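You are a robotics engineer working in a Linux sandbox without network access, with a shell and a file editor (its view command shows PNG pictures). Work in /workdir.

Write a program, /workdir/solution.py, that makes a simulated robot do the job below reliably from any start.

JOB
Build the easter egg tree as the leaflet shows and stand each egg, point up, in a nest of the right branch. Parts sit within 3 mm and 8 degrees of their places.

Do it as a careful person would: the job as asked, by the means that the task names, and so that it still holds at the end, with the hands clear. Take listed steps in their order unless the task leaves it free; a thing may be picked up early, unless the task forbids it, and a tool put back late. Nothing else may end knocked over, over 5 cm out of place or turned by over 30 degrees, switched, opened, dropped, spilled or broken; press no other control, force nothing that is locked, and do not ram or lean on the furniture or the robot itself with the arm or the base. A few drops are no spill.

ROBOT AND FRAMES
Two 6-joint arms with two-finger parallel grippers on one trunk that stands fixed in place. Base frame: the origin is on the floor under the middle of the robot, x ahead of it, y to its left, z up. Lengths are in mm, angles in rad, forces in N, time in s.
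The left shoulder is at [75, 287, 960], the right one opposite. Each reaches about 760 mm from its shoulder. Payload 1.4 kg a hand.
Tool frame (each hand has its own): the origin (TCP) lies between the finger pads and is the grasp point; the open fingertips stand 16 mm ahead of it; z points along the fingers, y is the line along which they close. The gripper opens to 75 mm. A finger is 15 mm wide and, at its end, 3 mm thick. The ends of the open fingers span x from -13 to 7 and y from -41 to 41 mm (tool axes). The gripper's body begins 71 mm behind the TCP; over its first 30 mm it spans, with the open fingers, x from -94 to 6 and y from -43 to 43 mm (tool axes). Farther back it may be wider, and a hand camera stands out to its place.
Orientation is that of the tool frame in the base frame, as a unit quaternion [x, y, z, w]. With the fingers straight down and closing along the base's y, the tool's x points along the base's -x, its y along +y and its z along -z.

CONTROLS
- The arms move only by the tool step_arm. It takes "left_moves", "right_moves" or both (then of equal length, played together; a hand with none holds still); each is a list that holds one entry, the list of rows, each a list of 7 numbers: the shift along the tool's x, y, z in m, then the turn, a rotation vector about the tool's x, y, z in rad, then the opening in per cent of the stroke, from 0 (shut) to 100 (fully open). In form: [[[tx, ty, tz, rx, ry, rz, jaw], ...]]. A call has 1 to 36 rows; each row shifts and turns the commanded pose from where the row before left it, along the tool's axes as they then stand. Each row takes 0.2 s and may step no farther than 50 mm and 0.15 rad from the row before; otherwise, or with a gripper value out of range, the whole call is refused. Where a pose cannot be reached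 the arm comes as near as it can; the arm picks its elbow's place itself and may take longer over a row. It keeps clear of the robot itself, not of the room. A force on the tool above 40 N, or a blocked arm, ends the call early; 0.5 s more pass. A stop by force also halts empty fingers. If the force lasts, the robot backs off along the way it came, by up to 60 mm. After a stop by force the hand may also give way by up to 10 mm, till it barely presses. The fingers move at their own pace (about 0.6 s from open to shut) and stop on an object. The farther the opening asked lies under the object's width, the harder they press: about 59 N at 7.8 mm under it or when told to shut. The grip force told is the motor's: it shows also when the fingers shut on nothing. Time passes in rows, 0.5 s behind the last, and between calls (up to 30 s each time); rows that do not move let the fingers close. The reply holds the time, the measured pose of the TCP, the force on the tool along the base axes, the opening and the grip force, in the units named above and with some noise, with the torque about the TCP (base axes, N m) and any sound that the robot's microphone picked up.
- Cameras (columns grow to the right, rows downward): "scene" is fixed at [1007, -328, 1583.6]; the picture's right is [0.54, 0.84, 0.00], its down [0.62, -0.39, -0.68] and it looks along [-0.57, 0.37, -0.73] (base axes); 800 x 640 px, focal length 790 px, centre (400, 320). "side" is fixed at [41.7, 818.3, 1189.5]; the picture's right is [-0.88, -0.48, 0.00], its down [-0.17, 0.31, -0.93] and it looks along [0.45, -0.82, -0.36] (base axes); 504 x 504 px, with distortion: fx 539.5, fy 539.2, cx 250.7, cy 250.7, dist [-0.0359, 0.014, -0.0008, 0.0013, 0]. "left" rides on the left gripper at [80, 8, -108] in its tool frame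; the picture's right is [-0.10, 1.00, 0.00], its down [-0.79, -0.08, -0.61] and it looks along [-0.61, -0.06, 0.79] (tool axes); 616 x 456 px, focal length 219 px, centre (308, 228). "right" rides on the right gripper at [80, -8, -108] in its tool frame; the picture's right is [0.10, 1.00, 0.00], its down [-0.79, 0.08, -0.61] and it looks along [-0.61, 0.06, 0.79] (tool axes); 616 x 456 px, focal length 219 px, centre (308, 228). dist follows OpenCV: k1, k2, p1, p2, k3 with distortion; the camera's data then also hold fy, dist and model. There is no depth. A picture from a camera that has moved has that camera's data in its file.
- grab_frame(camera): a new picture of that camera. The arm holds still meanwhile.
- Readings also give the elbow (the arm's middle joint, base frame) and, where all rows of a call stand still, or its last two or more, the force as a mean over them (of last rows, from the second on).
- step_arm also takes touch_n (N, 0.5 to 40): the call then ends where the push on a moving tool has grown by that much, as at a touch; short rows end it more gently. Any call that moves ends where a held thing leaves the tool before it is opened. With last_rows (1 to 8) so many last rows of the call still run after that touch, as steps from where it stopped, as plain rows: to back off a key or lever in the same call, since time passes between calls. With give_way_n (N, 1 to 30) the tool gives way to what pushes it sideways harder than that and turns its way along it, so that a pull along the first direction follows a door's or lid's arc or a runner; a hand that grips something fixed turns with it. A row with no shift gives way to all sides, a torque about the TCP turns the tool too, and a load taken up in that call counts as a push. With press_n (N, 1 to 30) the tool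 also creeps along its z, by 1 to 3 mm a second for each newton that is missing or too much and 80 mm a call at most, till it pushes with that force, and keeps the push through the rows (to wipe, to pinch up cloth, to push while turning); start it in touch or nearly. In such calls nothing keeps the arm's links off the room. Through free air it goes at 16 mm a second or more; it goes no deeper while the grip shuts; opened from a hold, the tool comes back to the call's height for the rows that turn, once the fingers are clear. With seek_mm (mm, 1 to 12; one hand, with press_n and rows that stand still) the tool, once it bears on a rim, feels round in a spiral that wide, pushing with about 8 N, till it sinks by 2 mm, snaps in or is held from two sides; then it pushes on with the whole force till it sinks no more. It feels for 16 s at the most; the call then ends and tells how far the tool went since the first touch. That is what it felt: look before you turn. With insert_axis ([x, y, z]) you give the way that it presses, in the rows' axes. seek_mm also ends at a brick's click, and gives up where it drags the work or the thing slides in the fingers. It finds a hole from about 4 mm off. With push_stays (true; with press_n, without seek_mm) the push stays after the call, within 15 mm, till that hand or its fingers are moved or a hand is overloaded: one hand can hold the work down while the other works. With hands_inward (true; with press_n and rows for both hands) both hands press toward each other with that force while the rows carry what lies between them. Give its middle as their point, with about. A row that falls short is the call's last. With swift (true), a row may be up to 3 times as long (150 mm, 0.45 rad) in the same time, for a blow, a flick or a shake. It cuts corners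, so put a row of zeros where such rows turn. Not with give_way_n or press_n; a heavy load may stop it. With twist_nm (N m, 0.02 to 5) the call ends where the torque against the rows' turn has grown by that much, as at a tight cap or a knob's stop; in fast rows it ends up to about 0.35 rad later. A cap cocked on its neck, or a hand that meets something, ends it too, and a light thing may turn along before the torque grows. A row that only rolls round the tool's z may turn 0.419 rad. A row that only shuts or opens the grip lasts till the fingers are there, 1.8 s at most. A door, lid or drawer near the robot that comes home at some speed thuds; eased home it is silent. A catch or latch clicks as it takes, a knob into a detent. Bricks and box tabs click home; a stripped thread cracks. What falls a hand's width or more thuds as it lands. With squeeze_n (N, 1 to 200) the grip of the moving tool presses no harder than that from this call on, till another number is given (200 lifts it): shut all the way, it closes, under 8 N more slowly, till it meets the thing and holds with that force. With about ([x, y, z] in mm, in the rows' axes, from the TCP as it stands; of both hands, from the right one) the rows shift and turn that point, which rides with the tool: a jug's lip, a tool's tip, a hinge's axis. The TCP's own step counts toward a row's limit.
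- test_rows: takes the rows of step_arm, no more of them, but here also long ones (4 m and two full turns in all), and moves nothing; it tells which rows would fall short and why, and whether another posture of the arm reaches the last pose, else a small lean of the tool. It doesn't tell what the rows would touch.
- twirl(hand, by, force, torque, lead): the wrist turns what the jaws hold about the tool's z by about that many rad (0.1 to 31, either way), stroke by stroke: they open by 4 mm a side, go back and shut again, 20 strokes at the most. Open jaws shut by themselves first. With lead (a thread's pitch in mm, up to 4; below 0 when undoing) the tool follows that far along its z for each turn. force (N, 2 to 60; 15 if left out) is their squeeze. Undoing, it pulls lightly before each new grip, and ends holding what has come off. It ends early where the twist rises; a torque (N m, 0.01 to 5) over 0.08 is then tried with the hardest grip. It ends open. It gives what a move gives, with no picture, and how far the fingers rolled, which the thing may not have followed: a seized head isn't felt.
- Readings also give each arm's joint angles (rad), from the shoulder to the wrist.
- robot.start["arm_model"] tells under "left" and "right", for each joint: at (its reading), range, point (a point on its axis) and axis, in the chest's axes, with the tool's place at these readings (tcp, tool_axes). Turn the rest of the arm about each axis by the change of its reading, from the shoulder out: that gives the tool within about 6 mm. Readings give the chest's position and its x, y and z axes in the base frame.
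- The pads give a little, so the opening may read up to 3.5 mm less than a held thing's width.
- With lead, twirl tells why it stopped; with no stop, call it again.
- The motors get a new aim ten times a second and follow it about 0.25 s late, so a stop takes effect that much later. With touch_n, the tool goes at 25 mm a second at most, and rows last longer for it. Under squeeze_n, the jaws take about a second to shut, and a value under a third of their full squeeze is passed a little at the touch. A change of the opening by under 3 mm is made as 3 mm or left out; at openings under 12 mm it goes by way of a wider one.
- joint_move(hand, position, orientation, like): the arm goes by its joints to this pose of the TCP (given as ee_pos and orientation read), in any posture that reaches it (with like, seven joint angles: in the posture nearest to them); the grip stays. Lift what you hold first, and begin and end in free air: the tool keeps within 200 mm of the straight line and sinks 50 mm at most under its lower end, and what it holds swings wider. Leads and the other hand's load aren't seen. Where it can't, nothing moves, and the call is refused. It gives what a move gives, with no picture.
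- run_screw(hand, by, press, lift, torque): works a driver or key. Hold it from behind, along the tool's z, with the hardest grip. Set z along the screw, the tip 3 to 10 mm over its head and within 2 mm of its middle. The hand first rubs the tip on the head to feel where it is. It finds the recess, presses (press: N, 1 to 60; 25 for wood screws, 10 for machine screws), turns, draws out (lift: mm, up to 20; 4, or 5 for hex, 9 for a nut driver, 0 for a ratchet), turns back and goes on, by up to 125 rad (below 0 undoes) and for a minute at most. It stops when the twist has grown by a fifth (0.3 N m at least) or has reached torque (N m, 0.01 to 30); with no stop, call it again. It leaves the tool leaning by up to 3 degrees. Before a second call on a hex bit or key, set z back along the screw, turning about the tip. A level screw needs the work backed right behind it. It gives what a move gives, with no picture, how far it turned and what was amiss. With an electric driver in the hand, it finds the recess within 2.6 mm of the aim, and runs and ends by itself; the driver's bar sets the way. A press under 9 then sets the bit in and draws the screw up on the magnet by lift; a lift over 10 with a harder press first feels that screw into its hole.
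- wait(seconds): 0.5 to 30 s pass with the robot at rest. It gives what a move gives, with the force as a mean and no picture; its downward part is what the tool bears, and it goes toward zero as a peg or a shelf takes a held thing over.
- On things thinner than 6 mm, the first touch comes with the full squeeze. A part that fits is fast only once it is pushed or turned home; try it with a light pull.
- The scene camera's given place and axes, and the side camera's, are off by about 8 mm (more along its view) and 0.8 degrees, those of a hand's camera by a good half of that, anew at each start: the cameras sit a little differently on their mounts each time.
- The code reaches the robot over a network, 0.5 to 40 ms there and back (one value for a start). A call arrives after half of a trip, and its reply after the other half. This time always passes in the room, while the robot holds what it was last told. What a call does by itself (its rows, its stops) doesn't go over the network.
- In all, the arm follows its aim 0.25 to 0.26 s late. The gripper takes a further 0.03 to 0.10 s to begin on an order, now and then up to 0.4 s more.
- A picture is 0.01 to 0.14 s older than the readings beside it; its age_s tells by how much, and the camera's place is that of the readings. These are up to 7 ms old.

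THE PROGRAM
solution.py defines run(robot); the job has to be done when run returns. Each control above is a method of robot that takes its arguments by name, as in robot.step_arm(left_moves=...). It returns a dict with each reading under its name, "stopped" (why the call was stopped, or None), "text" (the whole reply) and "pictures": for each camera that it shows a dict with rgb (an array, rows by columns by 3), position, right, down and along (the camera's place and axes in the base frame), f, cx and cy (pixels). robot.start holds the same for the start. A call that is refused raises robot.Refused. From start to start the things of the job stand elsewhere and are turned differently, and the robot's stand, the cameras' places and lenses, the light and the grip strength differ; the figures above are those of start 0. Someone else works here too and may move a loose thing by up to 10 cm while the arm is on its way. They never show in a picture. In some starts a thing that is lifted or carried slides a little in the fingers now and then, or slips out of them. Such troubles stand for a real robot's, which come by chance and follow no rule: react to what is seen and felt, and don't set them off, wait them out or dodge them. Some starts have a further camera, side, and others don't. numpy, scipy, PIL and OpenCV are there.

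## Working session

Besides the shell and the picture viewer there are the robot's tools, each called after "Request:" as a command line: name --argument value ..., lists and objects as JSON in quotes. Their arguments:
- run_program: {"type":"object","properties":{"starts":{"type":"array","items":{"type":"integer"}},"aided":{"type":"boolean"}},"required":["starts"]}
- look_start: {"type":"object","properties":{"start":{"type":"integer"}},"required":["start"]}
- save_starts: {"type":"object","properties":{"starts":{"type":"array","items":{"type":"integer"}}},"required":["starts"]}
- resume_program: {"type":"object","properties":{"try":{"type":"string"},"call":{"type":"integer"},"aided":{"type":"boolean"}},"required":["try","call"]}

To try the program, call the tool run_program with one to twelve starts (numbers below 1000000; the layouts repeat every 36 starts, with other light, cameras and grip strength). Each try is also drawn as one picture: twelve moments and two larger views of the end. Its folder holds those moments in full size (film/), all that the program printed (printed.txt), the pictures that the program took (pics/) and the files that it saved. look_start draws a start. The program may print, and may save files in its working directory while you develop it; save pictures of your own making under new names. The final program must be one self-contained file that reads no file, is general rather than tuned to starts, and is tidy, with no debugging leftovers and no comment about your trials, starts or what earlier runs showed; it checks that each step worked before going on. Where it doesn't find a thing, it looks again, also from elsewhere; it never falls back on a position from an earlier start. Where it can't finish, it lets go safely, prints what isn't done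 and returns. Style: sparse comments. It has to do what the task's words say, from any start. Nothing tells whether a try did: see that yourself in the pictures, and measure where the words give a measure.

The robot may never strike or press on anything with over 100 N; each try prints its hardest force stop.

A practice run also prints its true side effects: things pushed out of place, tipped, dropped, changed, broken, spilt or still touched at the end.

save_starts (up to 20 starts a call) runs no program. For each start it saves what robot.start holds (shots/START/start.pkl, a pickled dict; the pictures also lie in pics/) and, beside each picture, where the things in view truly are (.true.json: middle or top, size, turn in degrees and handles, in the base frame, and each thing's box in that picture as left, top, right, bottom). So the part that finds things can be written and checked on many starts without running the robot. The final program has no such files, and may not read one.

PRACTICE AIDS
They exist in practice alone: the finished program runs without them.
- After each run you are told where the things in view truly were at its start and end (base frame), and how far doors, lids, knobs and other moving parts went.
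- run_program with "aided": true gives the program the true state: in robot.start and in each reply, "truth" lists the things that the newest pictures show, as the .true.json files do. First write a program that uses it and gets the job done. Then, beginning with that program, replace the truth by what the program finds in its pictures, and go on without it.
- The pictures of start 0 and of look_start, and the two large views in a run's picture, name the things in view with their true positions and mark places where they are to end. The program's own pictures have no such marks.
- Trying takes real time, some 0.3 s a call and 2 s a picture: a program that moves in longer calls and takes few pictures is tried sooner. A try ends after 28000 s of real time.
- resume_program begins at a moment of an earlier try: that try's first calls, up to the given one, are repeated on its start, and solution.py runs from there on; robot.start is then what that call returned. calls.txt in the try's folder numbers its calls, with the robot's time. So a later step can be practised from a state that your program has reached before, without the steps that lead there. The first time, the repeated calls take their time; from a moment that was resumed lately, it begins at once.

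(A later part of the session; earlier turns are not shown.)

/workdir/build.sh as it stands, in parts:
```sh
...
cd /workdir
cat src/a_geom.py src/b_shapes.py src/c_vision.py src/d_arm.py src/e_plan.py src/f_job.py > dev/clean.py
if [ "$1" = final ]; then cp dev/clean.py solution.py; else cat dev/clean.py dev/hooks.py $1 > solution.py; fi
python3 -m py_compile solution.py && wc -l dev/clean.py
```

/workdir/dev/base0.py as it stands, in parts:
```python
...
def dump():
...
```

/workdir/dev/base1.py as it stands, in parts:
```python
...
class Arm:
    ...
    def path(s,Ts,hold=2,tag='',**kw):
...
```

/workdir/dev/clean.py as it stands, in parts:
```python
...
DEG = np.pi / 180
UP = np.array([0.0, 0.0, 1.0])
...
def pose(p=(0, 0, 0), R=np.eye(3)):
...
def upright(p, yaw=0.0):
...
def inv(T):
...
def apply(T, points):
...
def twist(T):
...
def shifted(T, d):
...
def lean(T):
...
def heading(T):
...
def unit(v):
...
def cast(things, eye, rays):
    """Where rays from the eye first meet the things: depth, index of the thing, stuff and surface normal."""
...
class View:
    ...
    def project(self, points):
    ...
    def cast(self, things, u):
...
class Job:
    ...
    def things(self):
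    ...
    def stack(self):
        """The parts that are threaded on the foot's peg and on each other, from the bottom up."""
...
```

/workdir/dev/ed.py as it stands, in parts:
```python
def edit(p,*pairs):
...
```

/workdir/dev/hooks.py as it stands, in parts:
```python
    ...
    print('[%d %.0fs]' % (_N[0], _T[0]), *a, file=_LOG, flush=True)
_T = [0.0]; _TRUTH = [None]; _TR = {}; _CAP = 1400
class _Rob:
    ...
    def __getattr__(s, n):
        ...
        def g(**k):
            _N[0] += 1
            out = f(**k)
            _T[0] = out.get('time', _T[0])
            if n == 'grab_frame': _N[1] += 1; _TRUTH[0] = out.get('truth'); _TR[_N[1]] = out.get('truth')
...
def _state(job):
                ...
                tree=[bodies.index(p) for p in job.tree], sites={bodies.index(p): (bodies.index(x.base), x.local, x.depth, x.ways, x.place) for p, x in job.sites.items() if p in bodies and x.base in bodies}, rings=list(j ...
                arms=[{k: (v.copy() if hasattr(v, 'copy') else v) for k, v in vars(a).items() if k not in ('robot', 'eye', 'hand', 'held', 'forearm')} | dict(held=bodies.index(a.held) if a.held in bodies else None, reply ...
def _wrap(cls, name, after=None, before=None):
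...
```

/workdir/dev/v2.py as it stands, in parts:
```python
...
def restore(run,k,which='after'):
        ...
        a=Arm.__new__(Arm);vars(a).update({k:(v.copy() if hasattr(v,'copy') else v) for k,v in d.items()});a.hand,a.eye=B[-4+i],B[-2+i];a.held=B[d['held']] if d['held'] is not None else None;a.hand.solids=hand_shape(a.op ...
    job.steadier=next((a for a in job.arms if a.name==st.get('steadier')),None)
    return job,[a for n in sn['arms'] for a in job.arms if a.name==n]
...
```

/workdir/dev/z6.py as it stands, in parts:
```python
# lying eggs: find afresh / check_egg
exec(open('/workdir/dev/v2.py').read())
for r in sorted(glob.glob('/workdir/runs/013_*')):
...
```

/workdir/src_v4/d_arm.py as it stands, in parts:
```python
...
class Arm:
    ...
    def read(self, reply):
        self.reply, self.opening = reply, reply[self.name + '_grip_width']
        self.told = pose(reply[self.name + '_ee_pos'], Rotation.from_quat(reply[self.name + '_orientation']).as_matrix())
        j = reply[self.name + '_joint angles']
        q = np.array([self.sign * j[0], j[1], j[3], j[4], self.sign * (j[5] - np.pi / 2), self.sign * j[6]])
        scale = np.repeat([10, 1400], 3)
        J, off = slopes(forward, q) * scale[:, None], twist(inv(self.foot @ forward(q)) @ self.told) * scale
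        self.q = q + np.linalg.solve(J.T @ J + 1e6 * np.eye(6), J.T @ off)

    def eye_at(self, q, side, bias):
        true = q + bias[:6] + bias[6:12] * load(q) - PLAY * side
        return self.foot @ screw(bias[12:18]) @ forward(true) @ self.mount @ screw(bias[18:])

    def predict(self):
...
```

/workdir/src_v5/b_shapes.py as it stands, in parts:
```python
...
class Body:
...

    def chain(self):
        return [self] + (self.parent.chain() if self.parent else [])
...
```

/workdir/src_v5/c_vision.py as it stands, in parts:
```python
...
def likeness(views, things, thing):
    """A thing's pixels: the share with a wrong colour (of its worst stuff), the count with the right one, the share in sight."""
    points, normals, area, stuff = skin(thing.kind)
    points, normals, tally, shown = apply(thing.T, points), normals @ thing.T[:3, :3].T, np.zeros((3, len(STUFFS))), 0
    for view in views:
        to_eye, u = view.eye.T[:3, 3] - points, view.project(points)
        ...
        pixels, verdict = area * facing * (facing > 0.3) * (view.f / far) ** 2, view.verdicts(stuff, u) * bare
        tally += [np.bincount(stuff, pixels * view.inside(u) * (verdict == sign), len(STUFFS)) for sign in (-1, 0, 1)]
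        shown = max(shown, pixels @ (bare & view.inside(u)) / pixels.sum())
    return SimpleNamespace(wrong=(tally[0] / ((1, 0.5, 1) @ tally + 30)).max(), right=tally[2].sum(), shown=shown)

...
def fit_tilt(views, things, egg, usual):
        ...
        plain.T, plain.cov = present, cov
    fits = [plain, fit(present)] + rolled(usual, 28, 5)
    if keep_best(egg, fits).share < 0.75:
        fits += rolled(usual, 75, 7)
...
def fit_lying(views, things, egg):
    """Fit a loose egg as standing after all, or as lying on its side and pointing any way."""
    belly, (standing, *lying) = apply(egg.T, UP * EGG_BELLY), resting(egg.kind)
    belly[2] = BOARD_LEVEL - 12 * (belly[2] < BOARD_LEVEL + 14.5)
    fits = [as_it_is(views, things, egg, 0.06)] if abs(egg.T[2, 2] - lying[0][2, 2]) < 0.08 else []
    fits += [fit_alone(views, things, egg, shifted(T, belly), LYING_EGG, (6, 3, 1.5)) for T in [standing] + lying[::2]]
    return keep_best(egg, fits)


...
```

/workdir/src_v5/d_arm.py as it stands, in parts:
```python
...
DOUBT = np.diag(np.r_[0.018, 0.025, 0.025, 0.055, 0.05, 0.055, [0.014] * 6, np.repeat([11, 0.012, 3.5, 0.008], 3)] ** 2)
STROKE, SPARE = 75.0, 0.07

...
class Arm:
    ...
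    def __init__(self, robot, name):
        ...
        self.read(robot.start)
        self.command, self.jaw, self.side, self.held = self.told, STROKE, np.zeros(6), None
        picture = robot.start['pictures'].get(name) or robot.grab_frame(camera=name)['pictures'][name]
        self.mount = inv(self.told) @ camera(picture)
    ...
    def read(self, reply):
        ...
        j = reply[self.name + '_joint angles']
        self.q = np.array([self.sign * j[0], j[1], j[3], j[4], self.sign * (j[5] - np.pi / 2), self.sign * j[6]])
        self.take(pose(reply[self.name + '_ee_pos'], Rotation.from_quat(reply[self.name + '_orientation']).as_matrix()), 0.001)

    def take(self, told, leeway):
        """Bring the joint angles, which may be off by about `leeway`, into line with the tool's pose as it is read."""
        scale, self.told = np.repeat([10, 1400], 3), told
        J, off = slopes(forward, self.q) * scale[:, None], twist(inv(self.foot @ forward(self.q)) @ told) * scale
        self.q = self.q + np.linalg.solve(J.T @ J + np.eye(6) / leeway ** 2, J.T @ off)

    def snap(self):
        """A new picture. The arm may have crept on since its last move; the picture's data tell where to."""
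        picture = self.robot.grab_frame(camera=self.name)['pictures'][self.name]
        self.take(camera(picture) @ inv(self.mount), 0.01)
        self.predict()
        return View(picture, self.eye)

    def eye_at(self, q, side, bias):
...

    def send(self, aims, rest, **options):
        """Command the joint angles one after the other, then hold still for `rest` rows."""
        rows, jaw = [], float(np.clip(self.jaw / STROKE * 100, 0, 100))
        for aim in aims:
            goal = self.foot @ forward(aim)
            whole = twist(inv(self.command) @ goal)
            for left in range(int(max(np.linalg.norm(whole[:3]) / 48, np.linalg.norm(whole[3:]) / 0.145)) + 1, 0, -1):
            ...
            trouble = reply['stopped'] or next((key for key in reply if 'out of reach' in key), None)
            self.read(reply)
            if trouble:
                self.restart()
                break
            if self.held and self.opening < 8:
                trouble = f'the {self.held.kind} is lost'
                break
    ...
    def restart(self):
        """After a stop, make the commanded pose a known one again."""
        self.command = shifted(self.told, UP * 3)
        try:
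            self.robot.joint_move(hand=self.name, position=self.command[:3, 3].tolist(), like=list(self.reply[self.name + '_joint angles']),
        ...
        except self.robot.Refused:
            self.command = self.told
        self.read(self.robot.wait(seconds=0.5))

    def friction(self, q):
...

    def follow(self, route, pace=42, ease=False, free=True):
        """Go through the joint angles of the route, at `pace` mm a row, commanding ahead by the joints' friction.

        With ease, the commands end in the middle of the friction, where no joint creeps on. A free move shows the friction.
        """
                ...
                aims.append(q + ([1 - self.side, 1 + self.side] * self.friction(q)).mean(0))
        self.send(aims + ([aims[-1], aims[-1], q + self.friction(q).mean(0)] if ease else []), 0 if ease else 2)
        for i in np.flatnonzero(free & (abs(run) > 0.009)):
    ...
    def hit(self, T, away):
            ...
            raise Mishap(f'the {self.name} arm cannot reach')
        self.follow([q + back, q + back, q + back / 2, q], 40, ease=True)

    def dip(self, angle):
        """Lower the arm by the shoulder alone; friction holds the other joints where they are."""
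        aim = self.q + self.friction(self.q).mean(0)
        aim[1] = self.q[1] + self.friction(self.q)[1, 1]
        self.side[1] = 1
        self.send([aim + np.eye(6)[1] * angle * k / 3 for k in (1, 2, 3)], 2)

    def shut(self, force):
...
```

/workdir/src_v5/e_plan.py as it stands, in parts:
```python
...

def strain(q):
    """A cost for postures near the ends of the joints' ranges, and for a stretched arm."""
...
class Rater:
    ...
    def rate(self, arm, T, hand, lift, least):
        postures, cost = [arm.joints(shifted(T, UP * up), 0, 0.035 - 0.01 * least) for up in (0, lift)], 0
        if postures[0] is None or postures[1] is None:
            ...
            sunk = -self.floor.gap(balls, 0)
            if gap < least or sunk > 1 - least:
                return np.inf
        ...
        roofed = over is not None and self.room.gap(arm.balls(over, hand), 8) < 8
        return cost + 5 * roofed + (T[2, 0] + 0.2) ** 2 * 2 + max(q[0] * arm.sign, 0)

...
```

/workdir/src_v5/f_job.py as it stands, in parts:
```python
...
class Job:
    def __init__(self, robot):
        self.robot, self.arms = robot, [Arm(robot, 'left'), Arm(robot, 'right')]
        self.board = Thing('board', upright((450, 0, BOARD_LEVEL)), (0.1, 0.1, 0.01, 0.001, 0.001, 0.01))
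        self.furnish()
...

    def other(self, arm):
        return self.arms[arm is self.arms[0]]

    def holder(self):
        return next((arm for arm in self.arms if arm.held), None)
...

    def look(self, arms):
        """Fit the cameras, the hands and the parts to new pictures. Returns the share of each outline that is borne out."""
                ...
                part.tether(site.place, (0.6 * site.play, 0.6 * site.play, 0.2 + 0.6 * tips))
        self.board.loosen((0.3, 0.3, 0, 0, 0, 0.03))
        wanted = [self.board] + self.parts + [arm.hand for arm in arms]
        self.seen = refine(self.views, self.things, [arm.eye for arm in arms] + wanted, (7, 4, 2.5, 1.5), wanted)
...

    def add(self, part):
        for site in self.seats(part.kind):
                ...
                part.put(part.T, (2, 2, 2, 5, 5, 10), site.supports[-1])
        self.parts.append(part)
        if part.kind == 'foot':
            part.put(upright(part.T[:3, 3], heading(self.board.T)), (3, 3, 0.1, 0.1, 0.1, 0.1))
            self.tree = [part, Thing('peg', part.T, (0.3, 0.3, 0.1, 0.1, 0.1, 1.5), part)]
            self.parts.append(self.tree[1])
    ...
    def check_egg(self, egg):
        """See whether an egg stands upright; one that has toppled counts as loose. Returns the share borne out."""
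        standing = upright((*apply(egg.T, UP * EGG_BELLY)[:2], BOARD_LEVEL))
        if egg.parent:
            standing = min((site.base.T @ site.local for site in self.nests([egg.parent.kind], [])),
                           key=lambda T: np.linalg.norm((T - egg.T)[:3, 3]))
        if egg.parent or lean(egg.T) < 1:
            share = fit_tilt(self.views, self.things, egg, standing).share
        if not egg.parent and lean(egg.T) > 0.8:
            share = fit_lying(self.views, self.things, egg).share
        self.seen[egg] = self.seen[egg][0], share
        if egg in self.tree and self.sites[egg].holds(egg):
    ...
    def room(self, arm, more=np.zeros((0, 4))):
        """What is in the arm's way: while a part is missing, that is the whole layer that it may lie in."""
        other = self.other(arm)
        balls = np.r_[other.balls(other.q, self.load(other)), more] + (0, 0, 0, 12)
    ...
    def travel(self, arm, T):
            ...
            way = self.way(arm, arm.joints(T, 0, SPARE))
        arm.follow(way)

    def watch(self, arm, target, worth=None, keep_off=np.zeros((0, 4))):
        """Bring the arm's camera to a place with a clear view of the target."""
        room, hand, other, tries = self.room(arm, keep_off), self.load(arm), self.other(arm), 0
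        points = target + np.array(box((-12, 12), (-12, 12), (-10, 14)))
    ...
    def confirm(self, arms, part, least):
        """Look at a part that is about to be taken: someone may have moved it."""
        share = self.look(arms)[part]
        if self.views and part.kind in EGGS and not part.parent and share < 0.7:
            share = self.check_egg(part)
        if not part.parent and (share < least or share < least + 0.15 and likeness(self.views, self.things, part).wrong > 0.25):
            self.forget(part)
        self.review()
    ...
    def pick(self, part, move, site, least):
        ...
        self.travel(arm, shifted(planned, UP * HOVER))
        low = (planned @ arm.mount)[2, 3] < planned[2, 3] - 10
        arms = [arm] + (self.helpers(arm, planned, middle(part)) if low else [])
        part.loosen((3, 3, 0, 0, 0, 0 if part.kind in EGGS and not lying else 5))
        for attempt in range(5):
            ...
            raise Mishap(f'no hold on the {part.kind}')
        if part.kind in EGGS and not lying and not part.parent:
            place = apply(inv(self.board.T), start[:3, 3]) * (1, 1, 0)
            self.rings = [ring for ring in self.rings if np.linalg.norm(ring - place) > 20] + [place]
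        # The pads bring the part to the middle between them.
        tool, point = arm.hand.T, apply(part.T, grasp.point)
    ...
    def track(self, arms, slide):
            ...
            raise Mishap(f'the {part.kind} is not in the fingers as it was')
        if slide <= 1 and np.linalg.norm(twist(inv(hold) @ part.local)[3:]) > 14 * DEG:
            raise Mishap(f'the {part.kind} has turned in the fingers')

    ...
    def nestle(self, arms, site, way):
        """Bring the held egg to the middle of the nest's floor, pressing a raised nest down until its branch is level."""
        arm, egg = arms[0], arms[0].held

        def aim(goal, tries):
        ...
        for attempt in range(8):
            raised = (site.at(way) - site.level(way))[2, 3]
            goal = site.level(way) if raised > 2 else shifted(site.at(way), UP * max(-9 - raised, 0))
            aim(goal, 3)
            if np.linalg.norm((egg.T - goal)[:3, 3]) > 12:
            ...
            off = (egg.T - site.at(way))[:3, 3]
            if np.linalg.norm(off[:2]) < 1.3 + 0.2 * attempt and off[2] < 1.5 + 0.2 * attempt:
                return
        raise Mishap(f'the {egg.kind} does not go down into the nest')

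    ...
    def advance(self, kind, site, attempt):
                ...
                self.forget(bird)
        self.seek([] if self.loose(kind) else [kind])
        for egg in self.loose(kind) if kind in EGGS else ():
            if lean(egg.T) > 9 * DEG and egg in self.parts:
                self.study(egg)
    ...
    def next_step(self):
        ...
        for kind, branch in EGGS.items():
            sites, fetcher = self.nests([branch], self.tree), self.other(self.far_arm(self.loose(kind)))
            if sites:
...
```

View /workdir/dev/a.png

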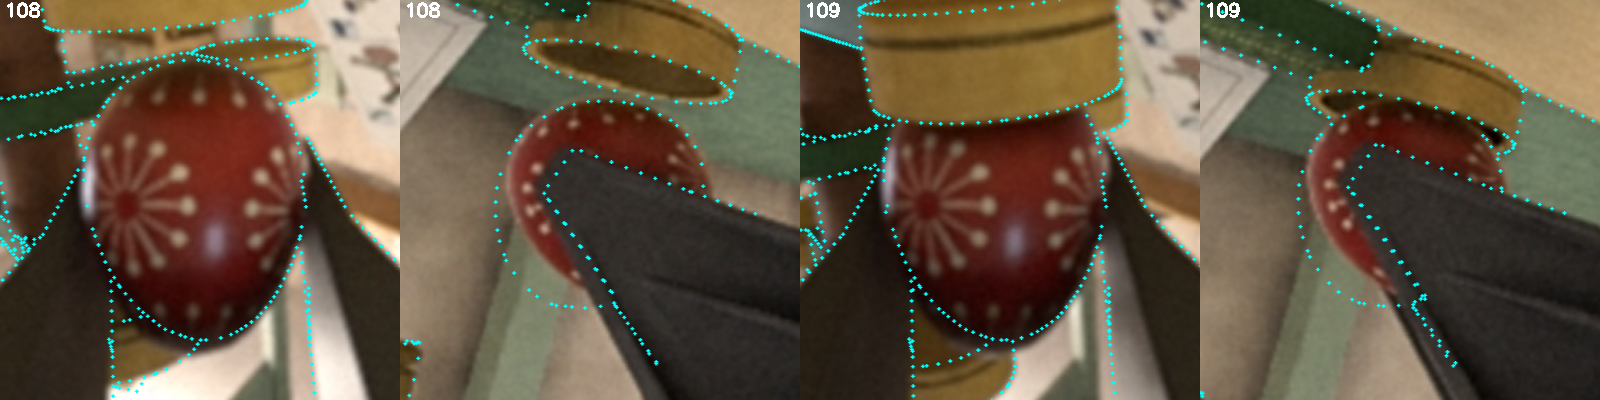

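```bash
cd /workdir; export OMP_NUM_THREADS=1; cat > /tmp/e1.py <<'E'
import sys;sys.path.insert(0,'/workdir/dev')
from ed import edit
edit('src/d_arm.py',
("STROKE, SPARE = 75.0, 0.07","STROKE, SPARE = 75.0, 0.055"),
("""self.command, self.jaw, self.side, self.held = self.told, STROKE, np.zeros(6), None
""","""self.command, self.adrift, self.jaw, self.side, self.held, self.mate = self.told, False, STROKE, np.zeros(6), None, None
"""),
("""        self.q = np.array([self.sign * j[0], j[1], j[3], j[4], self.sign * (j[5] - np.pi / 2), self.sign * j[6]])
        self.take(pose(reply[self.name + '_ee_pos'], Rotation.from_quat(reply[self.name + '_orientation']).as_matrix()), 0.001)

    def take(self, told, leeway):
        \"\"\"Bring the joint angles, which may be off by about `leeway`, into line with the tool's pose as it is read.\"\"\"
        scale, self.told = np.repeat([10, 1400], 3), told
        J, off = slopes(forward, self.q) * scale[:, None], twist(inv(self.foot @ forward(self.q)) @ told) * scale
        self.q = self.q + np.linalg.solve(J.T @ J + np.eye(6) / leeway ** 2, J.T @ off)

    def snap(self):
        \"\"\"A new picture. The arm may have crept on since its last move; the picture's data tell where to.\"\"\"
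        picture = self.robot.grab_frame(camera=self.name)['pictures'][self.name]
        self.take(camera(picture) @ inv(self.mount), 0.01)
        self.predict()
        return View(picture, self.eye)
""","""        self.told = pose(reply[self.name + '_ee_pos'], Rotation.from_quat(reply[self.name + '_orientation']).as_matrix())
        # The joint angles are told more coarsely than the tool's pose.
        q, scale = np.array([j[0], j[1], j[3], j[4], j[5] - np.pi / 2, j[6]]), np.repeat([10, 1400], 3)
        q[[0, 4, 5]] *= self.sign
        J, off = slopes(forward, q) * scale[:, None], twist(inv(self.foot @ forward(q)) @ self.told) * scale
        self.q = q + np.linalg.solve(J.T @ J + np.eye(6) * 1e6, J.T @ off)

    def snap(self):
        self.predict()
        return View(self.robot.grab_frame(camera=self.name)['pictures'][self.name], self.eye)
"""),
("goal = self.foot @ forward(aim)","goal = self.aim(aim)"),
("""    def send(self, aims, rest, **options):""","""    def aim(self, q):
        return self.foot @ forward(np.clip(q, LOWEST - SPARE, HIGHEST + SPARE))

    def send(self, aims, rest, **options):"""),
("""        for aim in aims:
            goal = self.aim(aim)
""","""        for goal in map(self.aim, aims):
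"""),
("""            self.read(reply)
            if trouble:
""","""            self.read(reply)
            self.mate.read(reply)
            if reply['stopped']:
                self.mate.command = self.mate.told
            if trouble:
"""),
("""        self.command = shifted(self.told, UP * 3)
""","""        self.command, self.adrift = self.aim(inverse(inv(self.foot) @ shifted(self.told, UP * 3))), False
"""),
("""            self.command = self.told
        self.read(self.robot.wait(seconds=0.5))
""","""            self.command, self.adrift = self.told, True
        self.read(self.robot.wait(seconds=0.5))
        self.predict()
"""),
("def follow(self, route, pace=42, ease=False, free=True):","def follow(self, route, pace=42, free=True):"),
("With ease, the commands end in the middle of the friction, where no joint creeps on. A free move shows the friction.","The commands end in the middle of the friction, where no joint creeps on. A free move shows the friction."),
("self.send(aims + ([aims[-1], aims[-1], q + self.friction(q).mean(0)] if ease else []), 0 if ease else 2)","self.send(aims + [aims[-1], aims[-1], q + self.friction(q).mean(0)], 0)"),
("q + back / 2, q], 40, ease=True)","q + back / 2, q], 40)"),
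("""        aim = self.q + self.friction(self.q).mean(0)
        aim[1] = self.q[1] + self.friction(self.q)[1, 1]
        self.side[1] = 1
        self.send([aim + np.eye(6)[1] * angle * k / 3 for k in (1, 2, 3)], 2)
""","""        easy, shoulder = self.q + self.friction(self.q).mean(0), np.eye(6)[1]
        lead, self.side[1] = np.ptp(self.friction(self.q)[:, 1]) / 2, 1
        self.send([easy + shoulder * (lead + angle * k / 3) for k in (1, 2, 3, 3, 3)] + [easy + shoulder * angle], 0)
"""),
)
edit('src/b_shapes.py',
("""    def chain(self):""","""    def straighten(self, spread):
        \"\"\"Take it to lean on its parent by no more than about `spread` degrees.\"\"\"
        self.local = upright(self.local[:3, 3], heading(self.local))
        self.cov = block_diag(self.cov[:3, :3], np.eye(2) * (spread * DEG) ** 2, self.cov[5, 5])

    def chain(self):"""))
edit('src/c_vision.py',
("""(of its worst stuff), the count with the right one, the share in sight.\"\"\"
    points, normals, area, stuff = skin(thing.kind)
    points, normals, tally, shown = apply(thing.T, points), normals @ thing.T[:3, :3].T, np.zeros((3, len(STUFFS))), 0
""","""and that in sight (of its worst piece), and the count with the right one.\"\"\"
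    points, normals, area, stuff = skin(thing.kind)
    piece = np.unique(stuff + 0.5 * (points[:, 0] > 0) * (stuff == STUFFS.index('nest')), return_inverse=True)[1]
    points, normals, tally, shown = apply(thing.T, points), normals @ thing.T[:3, :3].T, 0, 0
"""),
("""        tally += [np.bincount(stuff, pixels * view.inside(u) * (verdict == sign), len(STUFFS)) for sign in (-1, 0, 1)]
        shown = max(shown, pixels @ (bare & view.inside(u)) / pixels.sum())
""","""        tally = tally + np.array([np.bincount(piece, pixels * view.inside(u) * (verdict == sign)) for sign in (-1, 0, 1)])
        shown = np.maximum(shown, (np.bincount(piece, pixels * bare * view.inside(u)) + 1) / (np.bincount(piece, pixels) + 1))
"""),
("right=tally[2].sum(), shown=shown)","right=tally[2].sum(), shown=shown.min())"),
("""    fits = [plain, fit(present)] + rolled(usual, 28, 5)
""","""    fits = [plain, fit(present)] + rolled(usual, 28, 5) + rolled(usual, 14, 4 * (plain.share < 0.75))
"""),
("""    fits += [fit_alone(views, things, egg, shifted(T, belly), LYING_EGG, (6, 3, 1.5)) for T in [standing] + lying[::2]]
    return keep_best(egg, fits)
""","""    fits += [fit_alone(views, things, egg, shifted(T, belly), LYING_EGG, (6, 3, 1.5)) for T in lying[::2]]
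    for nudge in (0, 0), (5, 0), (-5, 0), (0, 5), (0, -5):
        fits.append(fit_alone(views, things, egg, upright(belly + (*nudge, 0)), (4, 4, 0.3, 0.2, 0.2, 1), (6, 3, 1.5)))
        fits[-1].quality += 0.12
    return keep_best(egg, fits)
"""),
("belly, (standing, *lying) = apply(egg.T, UP * EGG_BELLY), resting(egg.kind)","belly, lying = apply(egg.T, UP * EGG_BELLY), resting(egg.kind)[1:]"),
("Fit a loose egg as standing after all, or as lying on its side and pointing any way.","Fit a loose egg as standing, which is favoured, or as lying on its side and pointing any way."),
)
edit('src/e_plan.py',
("0, 0.035 - 0.01 * least)","0, 0.035 - least / 300)"),
("sunk > 1 - least:","sunk > 1 - least / 2:"),
("""        return cost + 5 * roofed + ""","""        blind = self.room.gap(np.c_[np.linspace((T @ arm.mount)[:3, 3], T[:3, 3], 9)[1:-2], np.full(6, 4)], 0) < 0
        return cost + 5 * roofed + 3 * blind + """),
)
edit('src/f_job.py',
("""        self.board = Thing('board', upright((450""","""        self.arms[0].mate, self.arms[1].mate = self.arms[::-1]
        self.board = Thing('board', upright((450"""),
("""    def other(self, arm):
        return self.arms[arm is self.arms[0]]

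""",""),
("""    def look(self, arms):""","""    def settle(self):
        \"\"\"With every branch in balance and no hand on it, the tree stands straight.\"\"\"
        if not self.steadier and all(len(self.nests([kind], self.tree)) == len(self.nests([kind], self.parts)) != 1 for kind in REACH):
            for part in self.stack:
                part.straighten(0.25)

    def look(self, arms):"""),
("""        self.board.loosen((0.3, 0.3, 0, 0, 0, 0.03))
""","""        self.settle()
        self.board.loosen((0.3, 0.3, 0, 0, 0, 0.03))
"""),
("""        self.parts.append(part)
        if part.kind == 'foot':""","""        self.parts.append(part)
        if part.kind in EGGS and lean(part.T) < 0.5 and len(self.stack) < len(STACK) and not self.ringed(part):
            self.rings.append(self.footing(part))
        if part.kind == 'foot':"""),
("""    def add(self, part):""","""    def footing(self, part):
        return apply(inv(self.board.T), part.T[:3, 3]) * (1, 1, 0)

    def ringed(self, egg):
        return any(np.linalg.norm(ring - self.footing(egg)) < 20 for ring in self.rings)

    def add(self, part):"""),
("""        standing = upright((*apply(egg.T, UP * EGG_BELLY)[:2], BOARD_LEVEL))
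        if egg.parent:
            standing = min((site.base.T @ site.local for site in self.nests([egg.parent.kind], [])),
                           key=lambda T: np.linalg.norm((T - egg.T)[:3, 3]))
        if egg.parent or lean(egg.T) < 1:
            share = fit_tilt(self.views, self.things, egg, standing).share
        if not egg.parent and lean(egg.T) > 0.8:
            share = fit_lying(self.views, self.things, egg).share
""","""        if egg.parent:
            seats = [site.base.T @ site.local for site in self.nests([egg.parent.kind], [])]
            share = fit_tilt(self.views, self.things, egg, min(seats, key=lambda T: np.linalg.norm((T - egg.T)[:3, 3]))).share
        else:
            share = fit_lying(self.views, self.things, egg).share
            if share < 0.6 and self.ringed(egg):
                share = fit_tilt(self.views, self.things, egg, egg.T).share
"""),
("""        arm.follow(way)

    def watch""","""        arm.follow(way)
        if arm.adrift:
            arm.restart()

    def watch"""),
("""        share = self.look(arms)[part]
        if self.views and part.kind in EGGS and not part.parent and share < 0.7:
            share = self.check_egg(part)
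        if not part.parent and (share""","""        share = self.look(arms)[part]
        hidden = len(arms) == 2 and self.views and self.seen[part][0] < 15
        if self.views and not hidden and part.kind in EGGS and not part.parent and share < 0.7:
            share = self.check_egg(part)
        if not part.parent and not hidden and (share"""),
("""        low = (planned @ arm.mount)[2, 3] < planned[2, 3] - 10
        arms = [arm] + (self.helpers(arm, planned, middle(part)) if low else [])
""","""        eye = (planned @ arm.mount)[:3, 3]
        blind = eye[2] < planned[2, 3] - 10 or blocked(Room(self.obstacles(part)), planned, eye)
        arms = [arm] + (self.helpers(arm, planned, middle(part)) if blind else [])
"""),
("""        if part.kind in EGGS and not lying and not part.parent:
            place = apply(inv(self.board.T), start[:3, 3]) * (1, 1, 0)
            self.rings = [ring for ring in self.rings if np.linalg.norm(ring - place) > 20] + [place]
""","""        if part.kind in EGGS and not lying and not part.parent and self.ringed(part):
            self.rings = [ring for ring in self.rings if np.linalg.norm(ring - self.footing(part)) > 20] + [self.footing(part)]
"""),
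("""> 14 * DEG:
            raise""","""> 12 * DEG:
            part.local = hold
            raise"""),
("""\"\"\"Bring the held egg to the middle of the nest's floor, pressing a raised nest down until its branch is level.\"\"\"
        arm, egg = arms[0], arms[0].held
""","""\"\"\"Bring the held egg to the middle of the nest's floor, with the branch level. A nest that sinks is touched already.\"\"\"
        arm, egg, spare = arms[0], arms[0].held, 0

        def raised():
            return (site.at(way) - site.level(way))[2, 3]
"""),
("""            raised = (site.at(way) - site.level(way))[2, 3]
            goal = site.level(way) if raised > 2 else shifted(site.at(way), UP * max(-9 - raised, 0))
""","""            goal = site.level(way, spare) if raised() > 2 or raised() < -2.5 else site.at(way, spare)
"""),
("""            if np.linalg.norm(off[:2]) < 1.3 + 0.2 * attempt and off[2] < 1.5 + 0.2 * attempt:
                return
""","""            if raised() < -3.5 - 0.5 * attempt:
                spare = np.clip(off[2] - 0.5, 0, 3)
            elif np.linalg.norm(off[:2]) < 1.3 + 0.2 * attempt and off[2] < 1.5 + 0.2 * attempt + spare:
                return
"""),
("""        self.seek([] if self.loose(kind) else [kind])
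""","""        self.seek([] if self.loose(kind) else [kind])
        self.settle()
"""),
)
s=open('/workdir/src/f_job.py').read()
s=s.replace("self.other(self.far_arm(self.loose(kind)))","self.far_arm(self.loose(kind)).mate").replace("self.other(arm)","arm.mate")
open('/workdir/src/f_job.py','w').write(s)
edit('src/e_plan.py',
("""        blind = self.room.gap(np.c_[np.linspace((T @ arm.mount)[:3, 3], T[:3, 3], 9)[1:-2], np.full(6, 4)], 0) < 0
        return cost + 5 * roofed + 3 * blind + ""","""        return cost + 5 * roofed + 3 * blocked(self.room, T, (T @ arm.mount)[:3, 3]) + """),
("""def strain(q):""","""def blocked(room, T, eye):
    \"\"\"Whether something stands between the eye and the fingers at T.\"\"\"
    return room.gap(np.c_[np.linspace(eye, T[:3, 3], 9)[1:-2], np.full(6, 4)], 0) < 0


def strain(q):"""))
edit('dev/v2.py',("    job.steadier=next(","    job.arms[0].mate,job.arms[1].mate=job.arms[::-1]\n    job.steadier=next("))
edit('dev/hooks.py',("('robot', 'eye', 'hand', 'held', 'forearm')","('robot', 'eye', 'hand', 'held', 'forearm', 'mate')"),
("            out = f(**k)\n","            try: out = f(**k)\n            except s.r.Refused as e: dbg('REPLY refused', n, e); raise\n"),
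("_CAP = 1400","_CAP = 1800"))
E
python3 /tmp/e1.py && ./build.sh && grep -n "other(" src/*.py dev/dry.py; cat dev/z6.py
```

```text
2040 dev/clean.py
# lying eggs: find afresh / check_egg
exec(open('/workdir/dev/v2.py').read())
for r in sorted(glob.glob('/workdir/runs/013_*')):
    run=r.split('/')[-1];SN=snaps(run);n=0
    for k,sn in enumerate(SN):
        if 'before' not in sn: continue
        if not any(b[0] in EGGS and b[3] is None and lean(b[1])>1 for b in sn['before']['bodies']) or n>7: continue
        job,arms=restore(run,k,'before');e=next(p for p in job.parts if p.kind in EGGS and not p.parent and lean(p.T)>1);n+=1
        job.look(arms)
        if not job.views: continue
        f=lambda T:'%s lean %.0f dir %.0f'%(apply(T,UP*22).round(1),lean(T)/DEG,np.arctan2(T[1,2],T[0,2])/DEG)
        s=job.check_egg(e);a=f(e.T);job.forget(e);job.search(.5);p=job.parts[-1]
        print(run[-2:],k,job.seen[e][0],'%.2f'%s,a,'|',f(p.T) if not job.missing() else 'lead %d'%len(job.leads))
```

```bash
cd /workdir; export OMP_NUM_THREADS=1; python3 - <<'E'
import sys;sys.path.insert(0,'/workdir/dev')
from ed import edit
edit('src/f_job.py',("hidden = len(arms) == 2 and self.views and self.seen[part][0] < 15","hidden = self.views and self.seen[part][0] < 15"),
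("if self.views and not hidden and part.kind in EGGS and not part.parent and share < 0.7:","if self.views and not hidden and part.kind in EGGS and not part.parent and share < 0.7:"))
E
./build.sh
cat > dev/a2.py <<'E'
# replay of looks with a held egg: est lean vs truth
exec(open('/workdir/dev/v2.py').read())
_u=open('/workdir/dev/u1.py').read().split("if __name__")[0];_g={};exec(_u,_g)
for r in sorted(glob.glob('/workdir/runs/'+sys.argv[1])):
    run=r.split('/')[-1];SN=snaps(run);TR=pickle.load(open(r+'/truth.pkl','rb'));out=[];n=0
    for k,sn in enumerate(SN):
        if 'before' not in sn or 'after' not in sn: continue
        st=sn['before'];h=[a['held'] for a in st['arms'] if a['held'] is not None]
        if not h or st['bodies'][h[0]][0] not in EGGS or st['bodies'][h[0]][3] is None or st['bodies'][h[0]][3]<len(st['bodies'])-2: continue
        job,arms=restore(run,k,'before');e=job.holder().held;msg='';T0=e.T;n+=1
        if arms[0].held is not e: continue
        e.cov=e.cov*0.7
        try: job.track(arms,0.3)
        except Mishap as x: msg='ALARM'
        tr=[o for p in range(job.robot.call-len(arms)+1,job.robot.call+1) for o in TR.get(p) or []]
        t=_g['true_of'](tr,e.kind,_g['bbc'](e.kind,e.T));ch=np.linalg.norm(twist(inv(T0)@e.T)[3:])/DEG
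        if t and (msg or abs(lean(e.T)/DEG-t['tilt'])>7 or ch>6): out.append('%d %s n%d est%.0f true%.0f ch%.0f %s'%(k,e.kind[0],len(arms),lean(e.T)/DEG,t['tilt'],ch,msg))
    print(run,n,' | '.join(out),flush=True)
E
(python3 dev/a2.py '014_*' > /tmp/a2.txt 2>&1 &) ; timeout 500 python3 dev/z6.py 2>&1 | cut -c1-150 | head -50; cat /tmp/a2.txt
```

```text
2040 dev/clean.py
74 104 83 0.83 [ 361.6 -129.1  773.7] lean 104 dir -36 | [ 360.7 -128.8  773.9] lean 0 dir 28
74 105 102 0.55 [ 367.3 -127.1  774. ] lean 0 dir 88 | [ 367.7 -122.3  774.6] lean 0 dir -133
74 107 71 0.84 [ 368.9 -122.9  773.5] lean 104 dir -49 | [ 369.1 -123.   772.5] lean 105 dir -47
74 109 75 0.94 [ 370.6 -119.5  773.4] lean 105 dir -40 | [ 371.4 -119.5  772.6] lean 105 dir -40
74 110 56 0.89 [ 369.5 -120.1  773.6] lean 104 dir -38 | [ 369.8 -120.   773.3] lean 105 dir -40
74 111 72 0.70 [ 371.2 -120.4  773.4] lean 104 dir -35 | [ 370.9 -120.4  773.6] lean 105 dir -40
74 117 64 0.98 [ 370.7 -118.5  773.6] lean 104 dir -46 | [ 370.7 -118.6  773.6] lean 104 dir -45
74 118 81 0.89 [ 370.8 -119.   773.6] lean 104 dir -43 | [ 371.  -118.4  774. ] lean 104 dir -45
89 88 61 0.85 [ 543.  -108.4  774. ] lean 0 dir -177 | [ 542.7 -108.8  774.3] lean 0 dir 124
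89 89 87 0.92 [ 543.6 -108.3  774. ] lean 0 dir 179 | [ 542.6 -109.   773.7] lean 0 dir -102
89 122 82 0.47 [400.4   2.9 774. ] lean 0 dir -2 | [419.8 -13.  773.7] lean 104 dir -50
89 123 64 0.94 [420.6 -11.3 773.6] lean 104 dir -53 | [423.2 -14.6 774. ] lean 103 dir 127
89 124 64 0.83 [418.1  -9.1 774. ] lean 103 dir -56 | [430.3 -22.4 774.9] lean 103 dir 101
89 125 69 0.91 [420.9 -12.2 774.4] lean 101 dir -50 | [424.7 -16.  774.5] lean 103 dir -20
89 126 67 0.97 [420.7 -12.  774.1] lean 101 dir -50 | [424.5 -15.7 774.4] lean 103 dir -20
89 127 52 0.94 [419.7 -11.5 773.8] lean 103 dir -48 | lead 1
99 0 0 0.00 [397.1 -18.9 774. ] lean 0 dir 0 | lead 1
99 1 47 0.67 [400.2 -11.1 774. ] lean 0 dir 57 | lead 0
99 3 8 0.83 [403.8 -17.3 774. ] lean 0 dir 40 | lead 2
99 4 22 0.92 [398.  -23.3 774. ] lean 0 dir 14 | [ 299.  -162.2  776.2] lean 0 dir -125
99 5 0 0.00 [397.  -18.9 774. ] lean 0 dir 0 | lead 1
99 6 27 0.84 [397.9 -11.5 774. ] lean 0 dir 106 | [399.3 -12.4 773.7] lean 0 dir 145
99 7 11 0.83 [400.2 -12.1 774. ] lean 0 dir 33 | [401.  -12.7 773.2] lean 104 dir -39
99 8 11 0.82 [400.3 -12.4 774. ] lean 0 dir 28 | [401.9 -12.8 774. ] lean 0 dir -167
```

```bash
cd /workdir; export OMP_NUM_THREADS=1; timeout 560 python3 dev/dry.py 14 15 7 2>&1 | cut -c1-400; cat /tmp/a2.txt
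```

```text
14: picks 16 sim 541s pics 225 cpu 112s | long l c12* t-35 rough | PAIR | blue r c22* t-10 | blue l c19 t-75 | PAIR
15: picks 14 sim 515s pics 201 cpu 44s | watch True 349 | PAIR | PAIR
7: picks 15 sim 511s pics 212 cpu 78s | bird r c12* t55 rough | PAIR | PAIR
014_start109 63 195 r n1 est105 true103 ch0 ALARM
014_start110 38 
014_start112 37 200 y n2 est0 true5 ch0 ALARM
014_start115 0 
014_start116 65 108 r n2 est0 true25 ch1 ALARM | 109 r n2 est1 true25 ch0 ALARM | 110 r n2 est1 true16 ch1  | 111 r n2 est0 true15 ch0  | 112 r n2 est0 true15 ch0  | 113 r n2 est0 true15 ch0  | 114 r n2 est0 true15 ch0  | 122 r n2 est11 true1 ch11  | 123 r n1 est30 true1 ch1  | 124 r n2 est2 true28 ch1  | 125 r n2 est1 true29 ch0  | 126 r n2 est1 true31 ch0  | 127 r n2 est1 true30 ch0  | 128 r n2 est0 true30 ch0  | 129 r n2 est0 true30 ch0  | 130 r n2 est1 true31 ch0  | 140 r n2 est0 true17 ch0 ALARM | 141 r n1 est6 true16 ch1  | 142 r n2 est1 true9 ch0  | 143 r n2 est0 true8 ch0  | 145 r n2 est0 true8 ch0  | 147 r n2 est0 true7 ch0 ALARM | 148 r n1 est28 true7 ch1  | 149 r n1 est2 true12 ch2  | 150 r n1 est0 true10 ch0  | 151 r n1 est1 true10 ch0  | 152 r n1 est0 true9 ch0  | 154 r n1 est0 true8 ch0  | 189 b n2 est12 true7 ch10 
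014_start117 25 
014_start119 29 
```

```bash
cd /workdir; export OMP_NUM_THREADS=1; cat > dev/a3.py <<'E'
exec(open('/workdir/dev/v2.py').read())
ims=[]
for r in ('014_start110','014_start117','014_start119','014_start126','014_start143'):
    SN=snaps(r);seen=set()
    for k,sn in enumerate(SN):
        if 'before' not in sn or 'after' not in sn or len(sn['arms'])<2: continue
        st=sn['after'];h=[a['held'] for a in st['arms'] if a['held'] is not None]
        if not h or st['bodies'][h[0]][0] not in EGGS or st['bodies'][h[0]][0] in seen: continue
        seen.add(st['bodies'][h[0]][0]);job,arms=restore(r,k);e=job.holder().held
        for v in views_of(job,arms): ims.append(overlay(v,job.things,apply(e.T,UP*27),52,250,False))
rows=[np.hstack(ims[i:i+6]) for i in range(0,len(ims)-5,6)]
cv2.imwrite('/workdir/dev/a.png',np.vstack(rows)[...,::-1])
E
python3 dev/a3.py; cat /tmp/a2.txt | tail -n +7
```

```text
014_start119 29 
014_start122 58 139 b n1 est9 true11 ch0 ALARM | 140 b n2 est1 true14 ch1  | 141 b n1 est1 true13 ch0 ALARM | 142 b n1 est16 true20 ch0 ALARM | 143 b n1 est1 true18 ch0 ALARM | 144 b n1 est0 true18 ch0  | 145 b n1 est78 true18 ch1  | 146 b n1 est79 true18 ch0  | 147 b n1 est79 true18 ch1  | 148 b n1 est79 true18 ch0  | 149 b n1 est79 true18 ch0  | 180 b n1 est7 true8 ch7  | 224 y n2 est1 true10 ch1  | 225 y n2 est1 true10 ch0  | 226 y n2 est0 true11 ch1  | 227 y n2 est0 true10 ch0 ALARM | 228 y n2 est0 true9 ch0 ALARM | 229 y n1 est24 true8 ch1  | 230 y n1 est2 true23 ch1  | 231 y n1 est1 true22 ch0  | 232 y n1 est0 true22 ch0  | 233 y n1 est1 true22 ch0  | 234 y n1 est1 true22 ch0  | 235 y n1 est0 true22 ch0  | 236 y n1 est0 true22 ch0  | 237 y n1 est1 true22 ch0 
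014_start123 23 
014_start126 29 104 r n2 est7 true3 ch7  | 140 b n2 est1 true2 ch0 ALARM
```

View /workdir/dev/a.png

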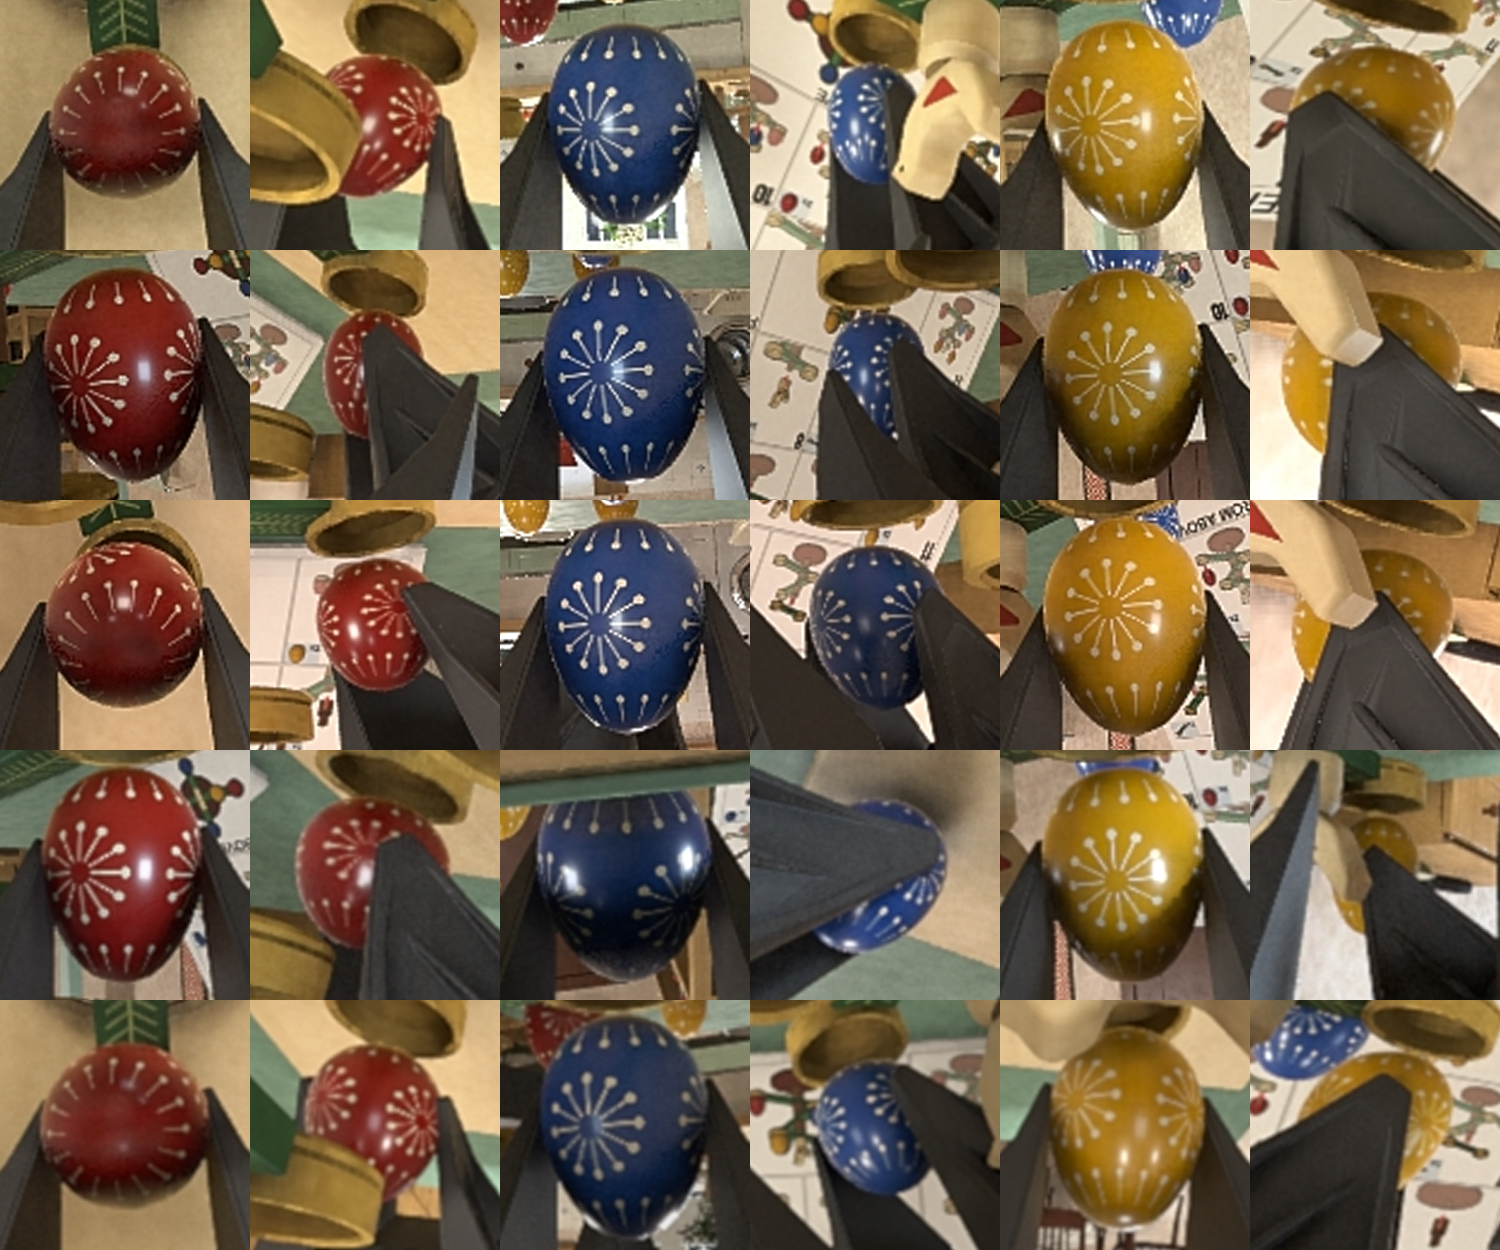

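```bash
cd /workdir; export OMP_NUM_THREADS=1; cat > dev/a4.py <<'E'
exec(open('/workdir/dev/v2.py').read())
def shell(a,b):
    w=20.85*np.sin(a)*(1+.14*np.cos(a)+.05*np.cos(a)**2);return np.stack([w*np.cos(b),w*np.sin(b),27.4-28*np.cos(a)+0*b],-1)
A,B=np.meshgrid(np.linspace(np.pi-.05,.05,180),np.arange(360)*DEG,indexing='ij')
P=shell(A,B);N=unit(np.cross(shell(A,B+1e-3)-P,shell(A+1e-3,B)-P))
maps=[]
for r in sorted(glob.glob('/workdir/runs/014_*')):
    r=r.split('/')[-1]
    if r[-3:] in('116','122','109','115'): continue
    SN=snaps(r);last=None
    for k,sn in enumerate(SN):
        if 'before' not in sn or 'after' not in sn: continue
        st=sn['after'];h=[a['held'] for a in st['arms'] if a['held'] is not None]
        if not h or st['bodies'][h[0]][0] not in EGGS or h[0]==last: continue
        last=h[0];job,arms=restore(r,k);e=job.holder().held;v=views_of(job,arms)[0]
        X=apply(e.T,P);u=np.float32(v.project(X));to=unit(v.eye.T[:3,3]-X);f=(to*(N@e.T[:3,:3].T)).sum(-1)
        g=np.log(v.raw.min(2).astype(np.float32)+15);g=g-cv2.medianBlur(np.uint8(np.clip(g*40,0,255)),11)/40
        vis=v.cast(job.things,u.reshape(-1,2))[1].reshape(f.shape)==job.things.index(e)
        maps.append((cv2.remap(np.float32(g),u,None,cv2.INTER_CUBIC),np.float32((f>.35)*vis*f)))
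pickle.dump(maps,open('/tmp/maps.pkl','wb'));print(len(maps))
ims=[np.uint8(np.clip(60+m*200,0,255)*(w>0)) for m,w in maps[:24]]
cv2.imwrite('/workdir/dev/a.png',np.vstack([np.hstack(ims[i:i+4]) for i in range(0,24,4)]))
E
python3 dev/a4.py
```

```text
48
```

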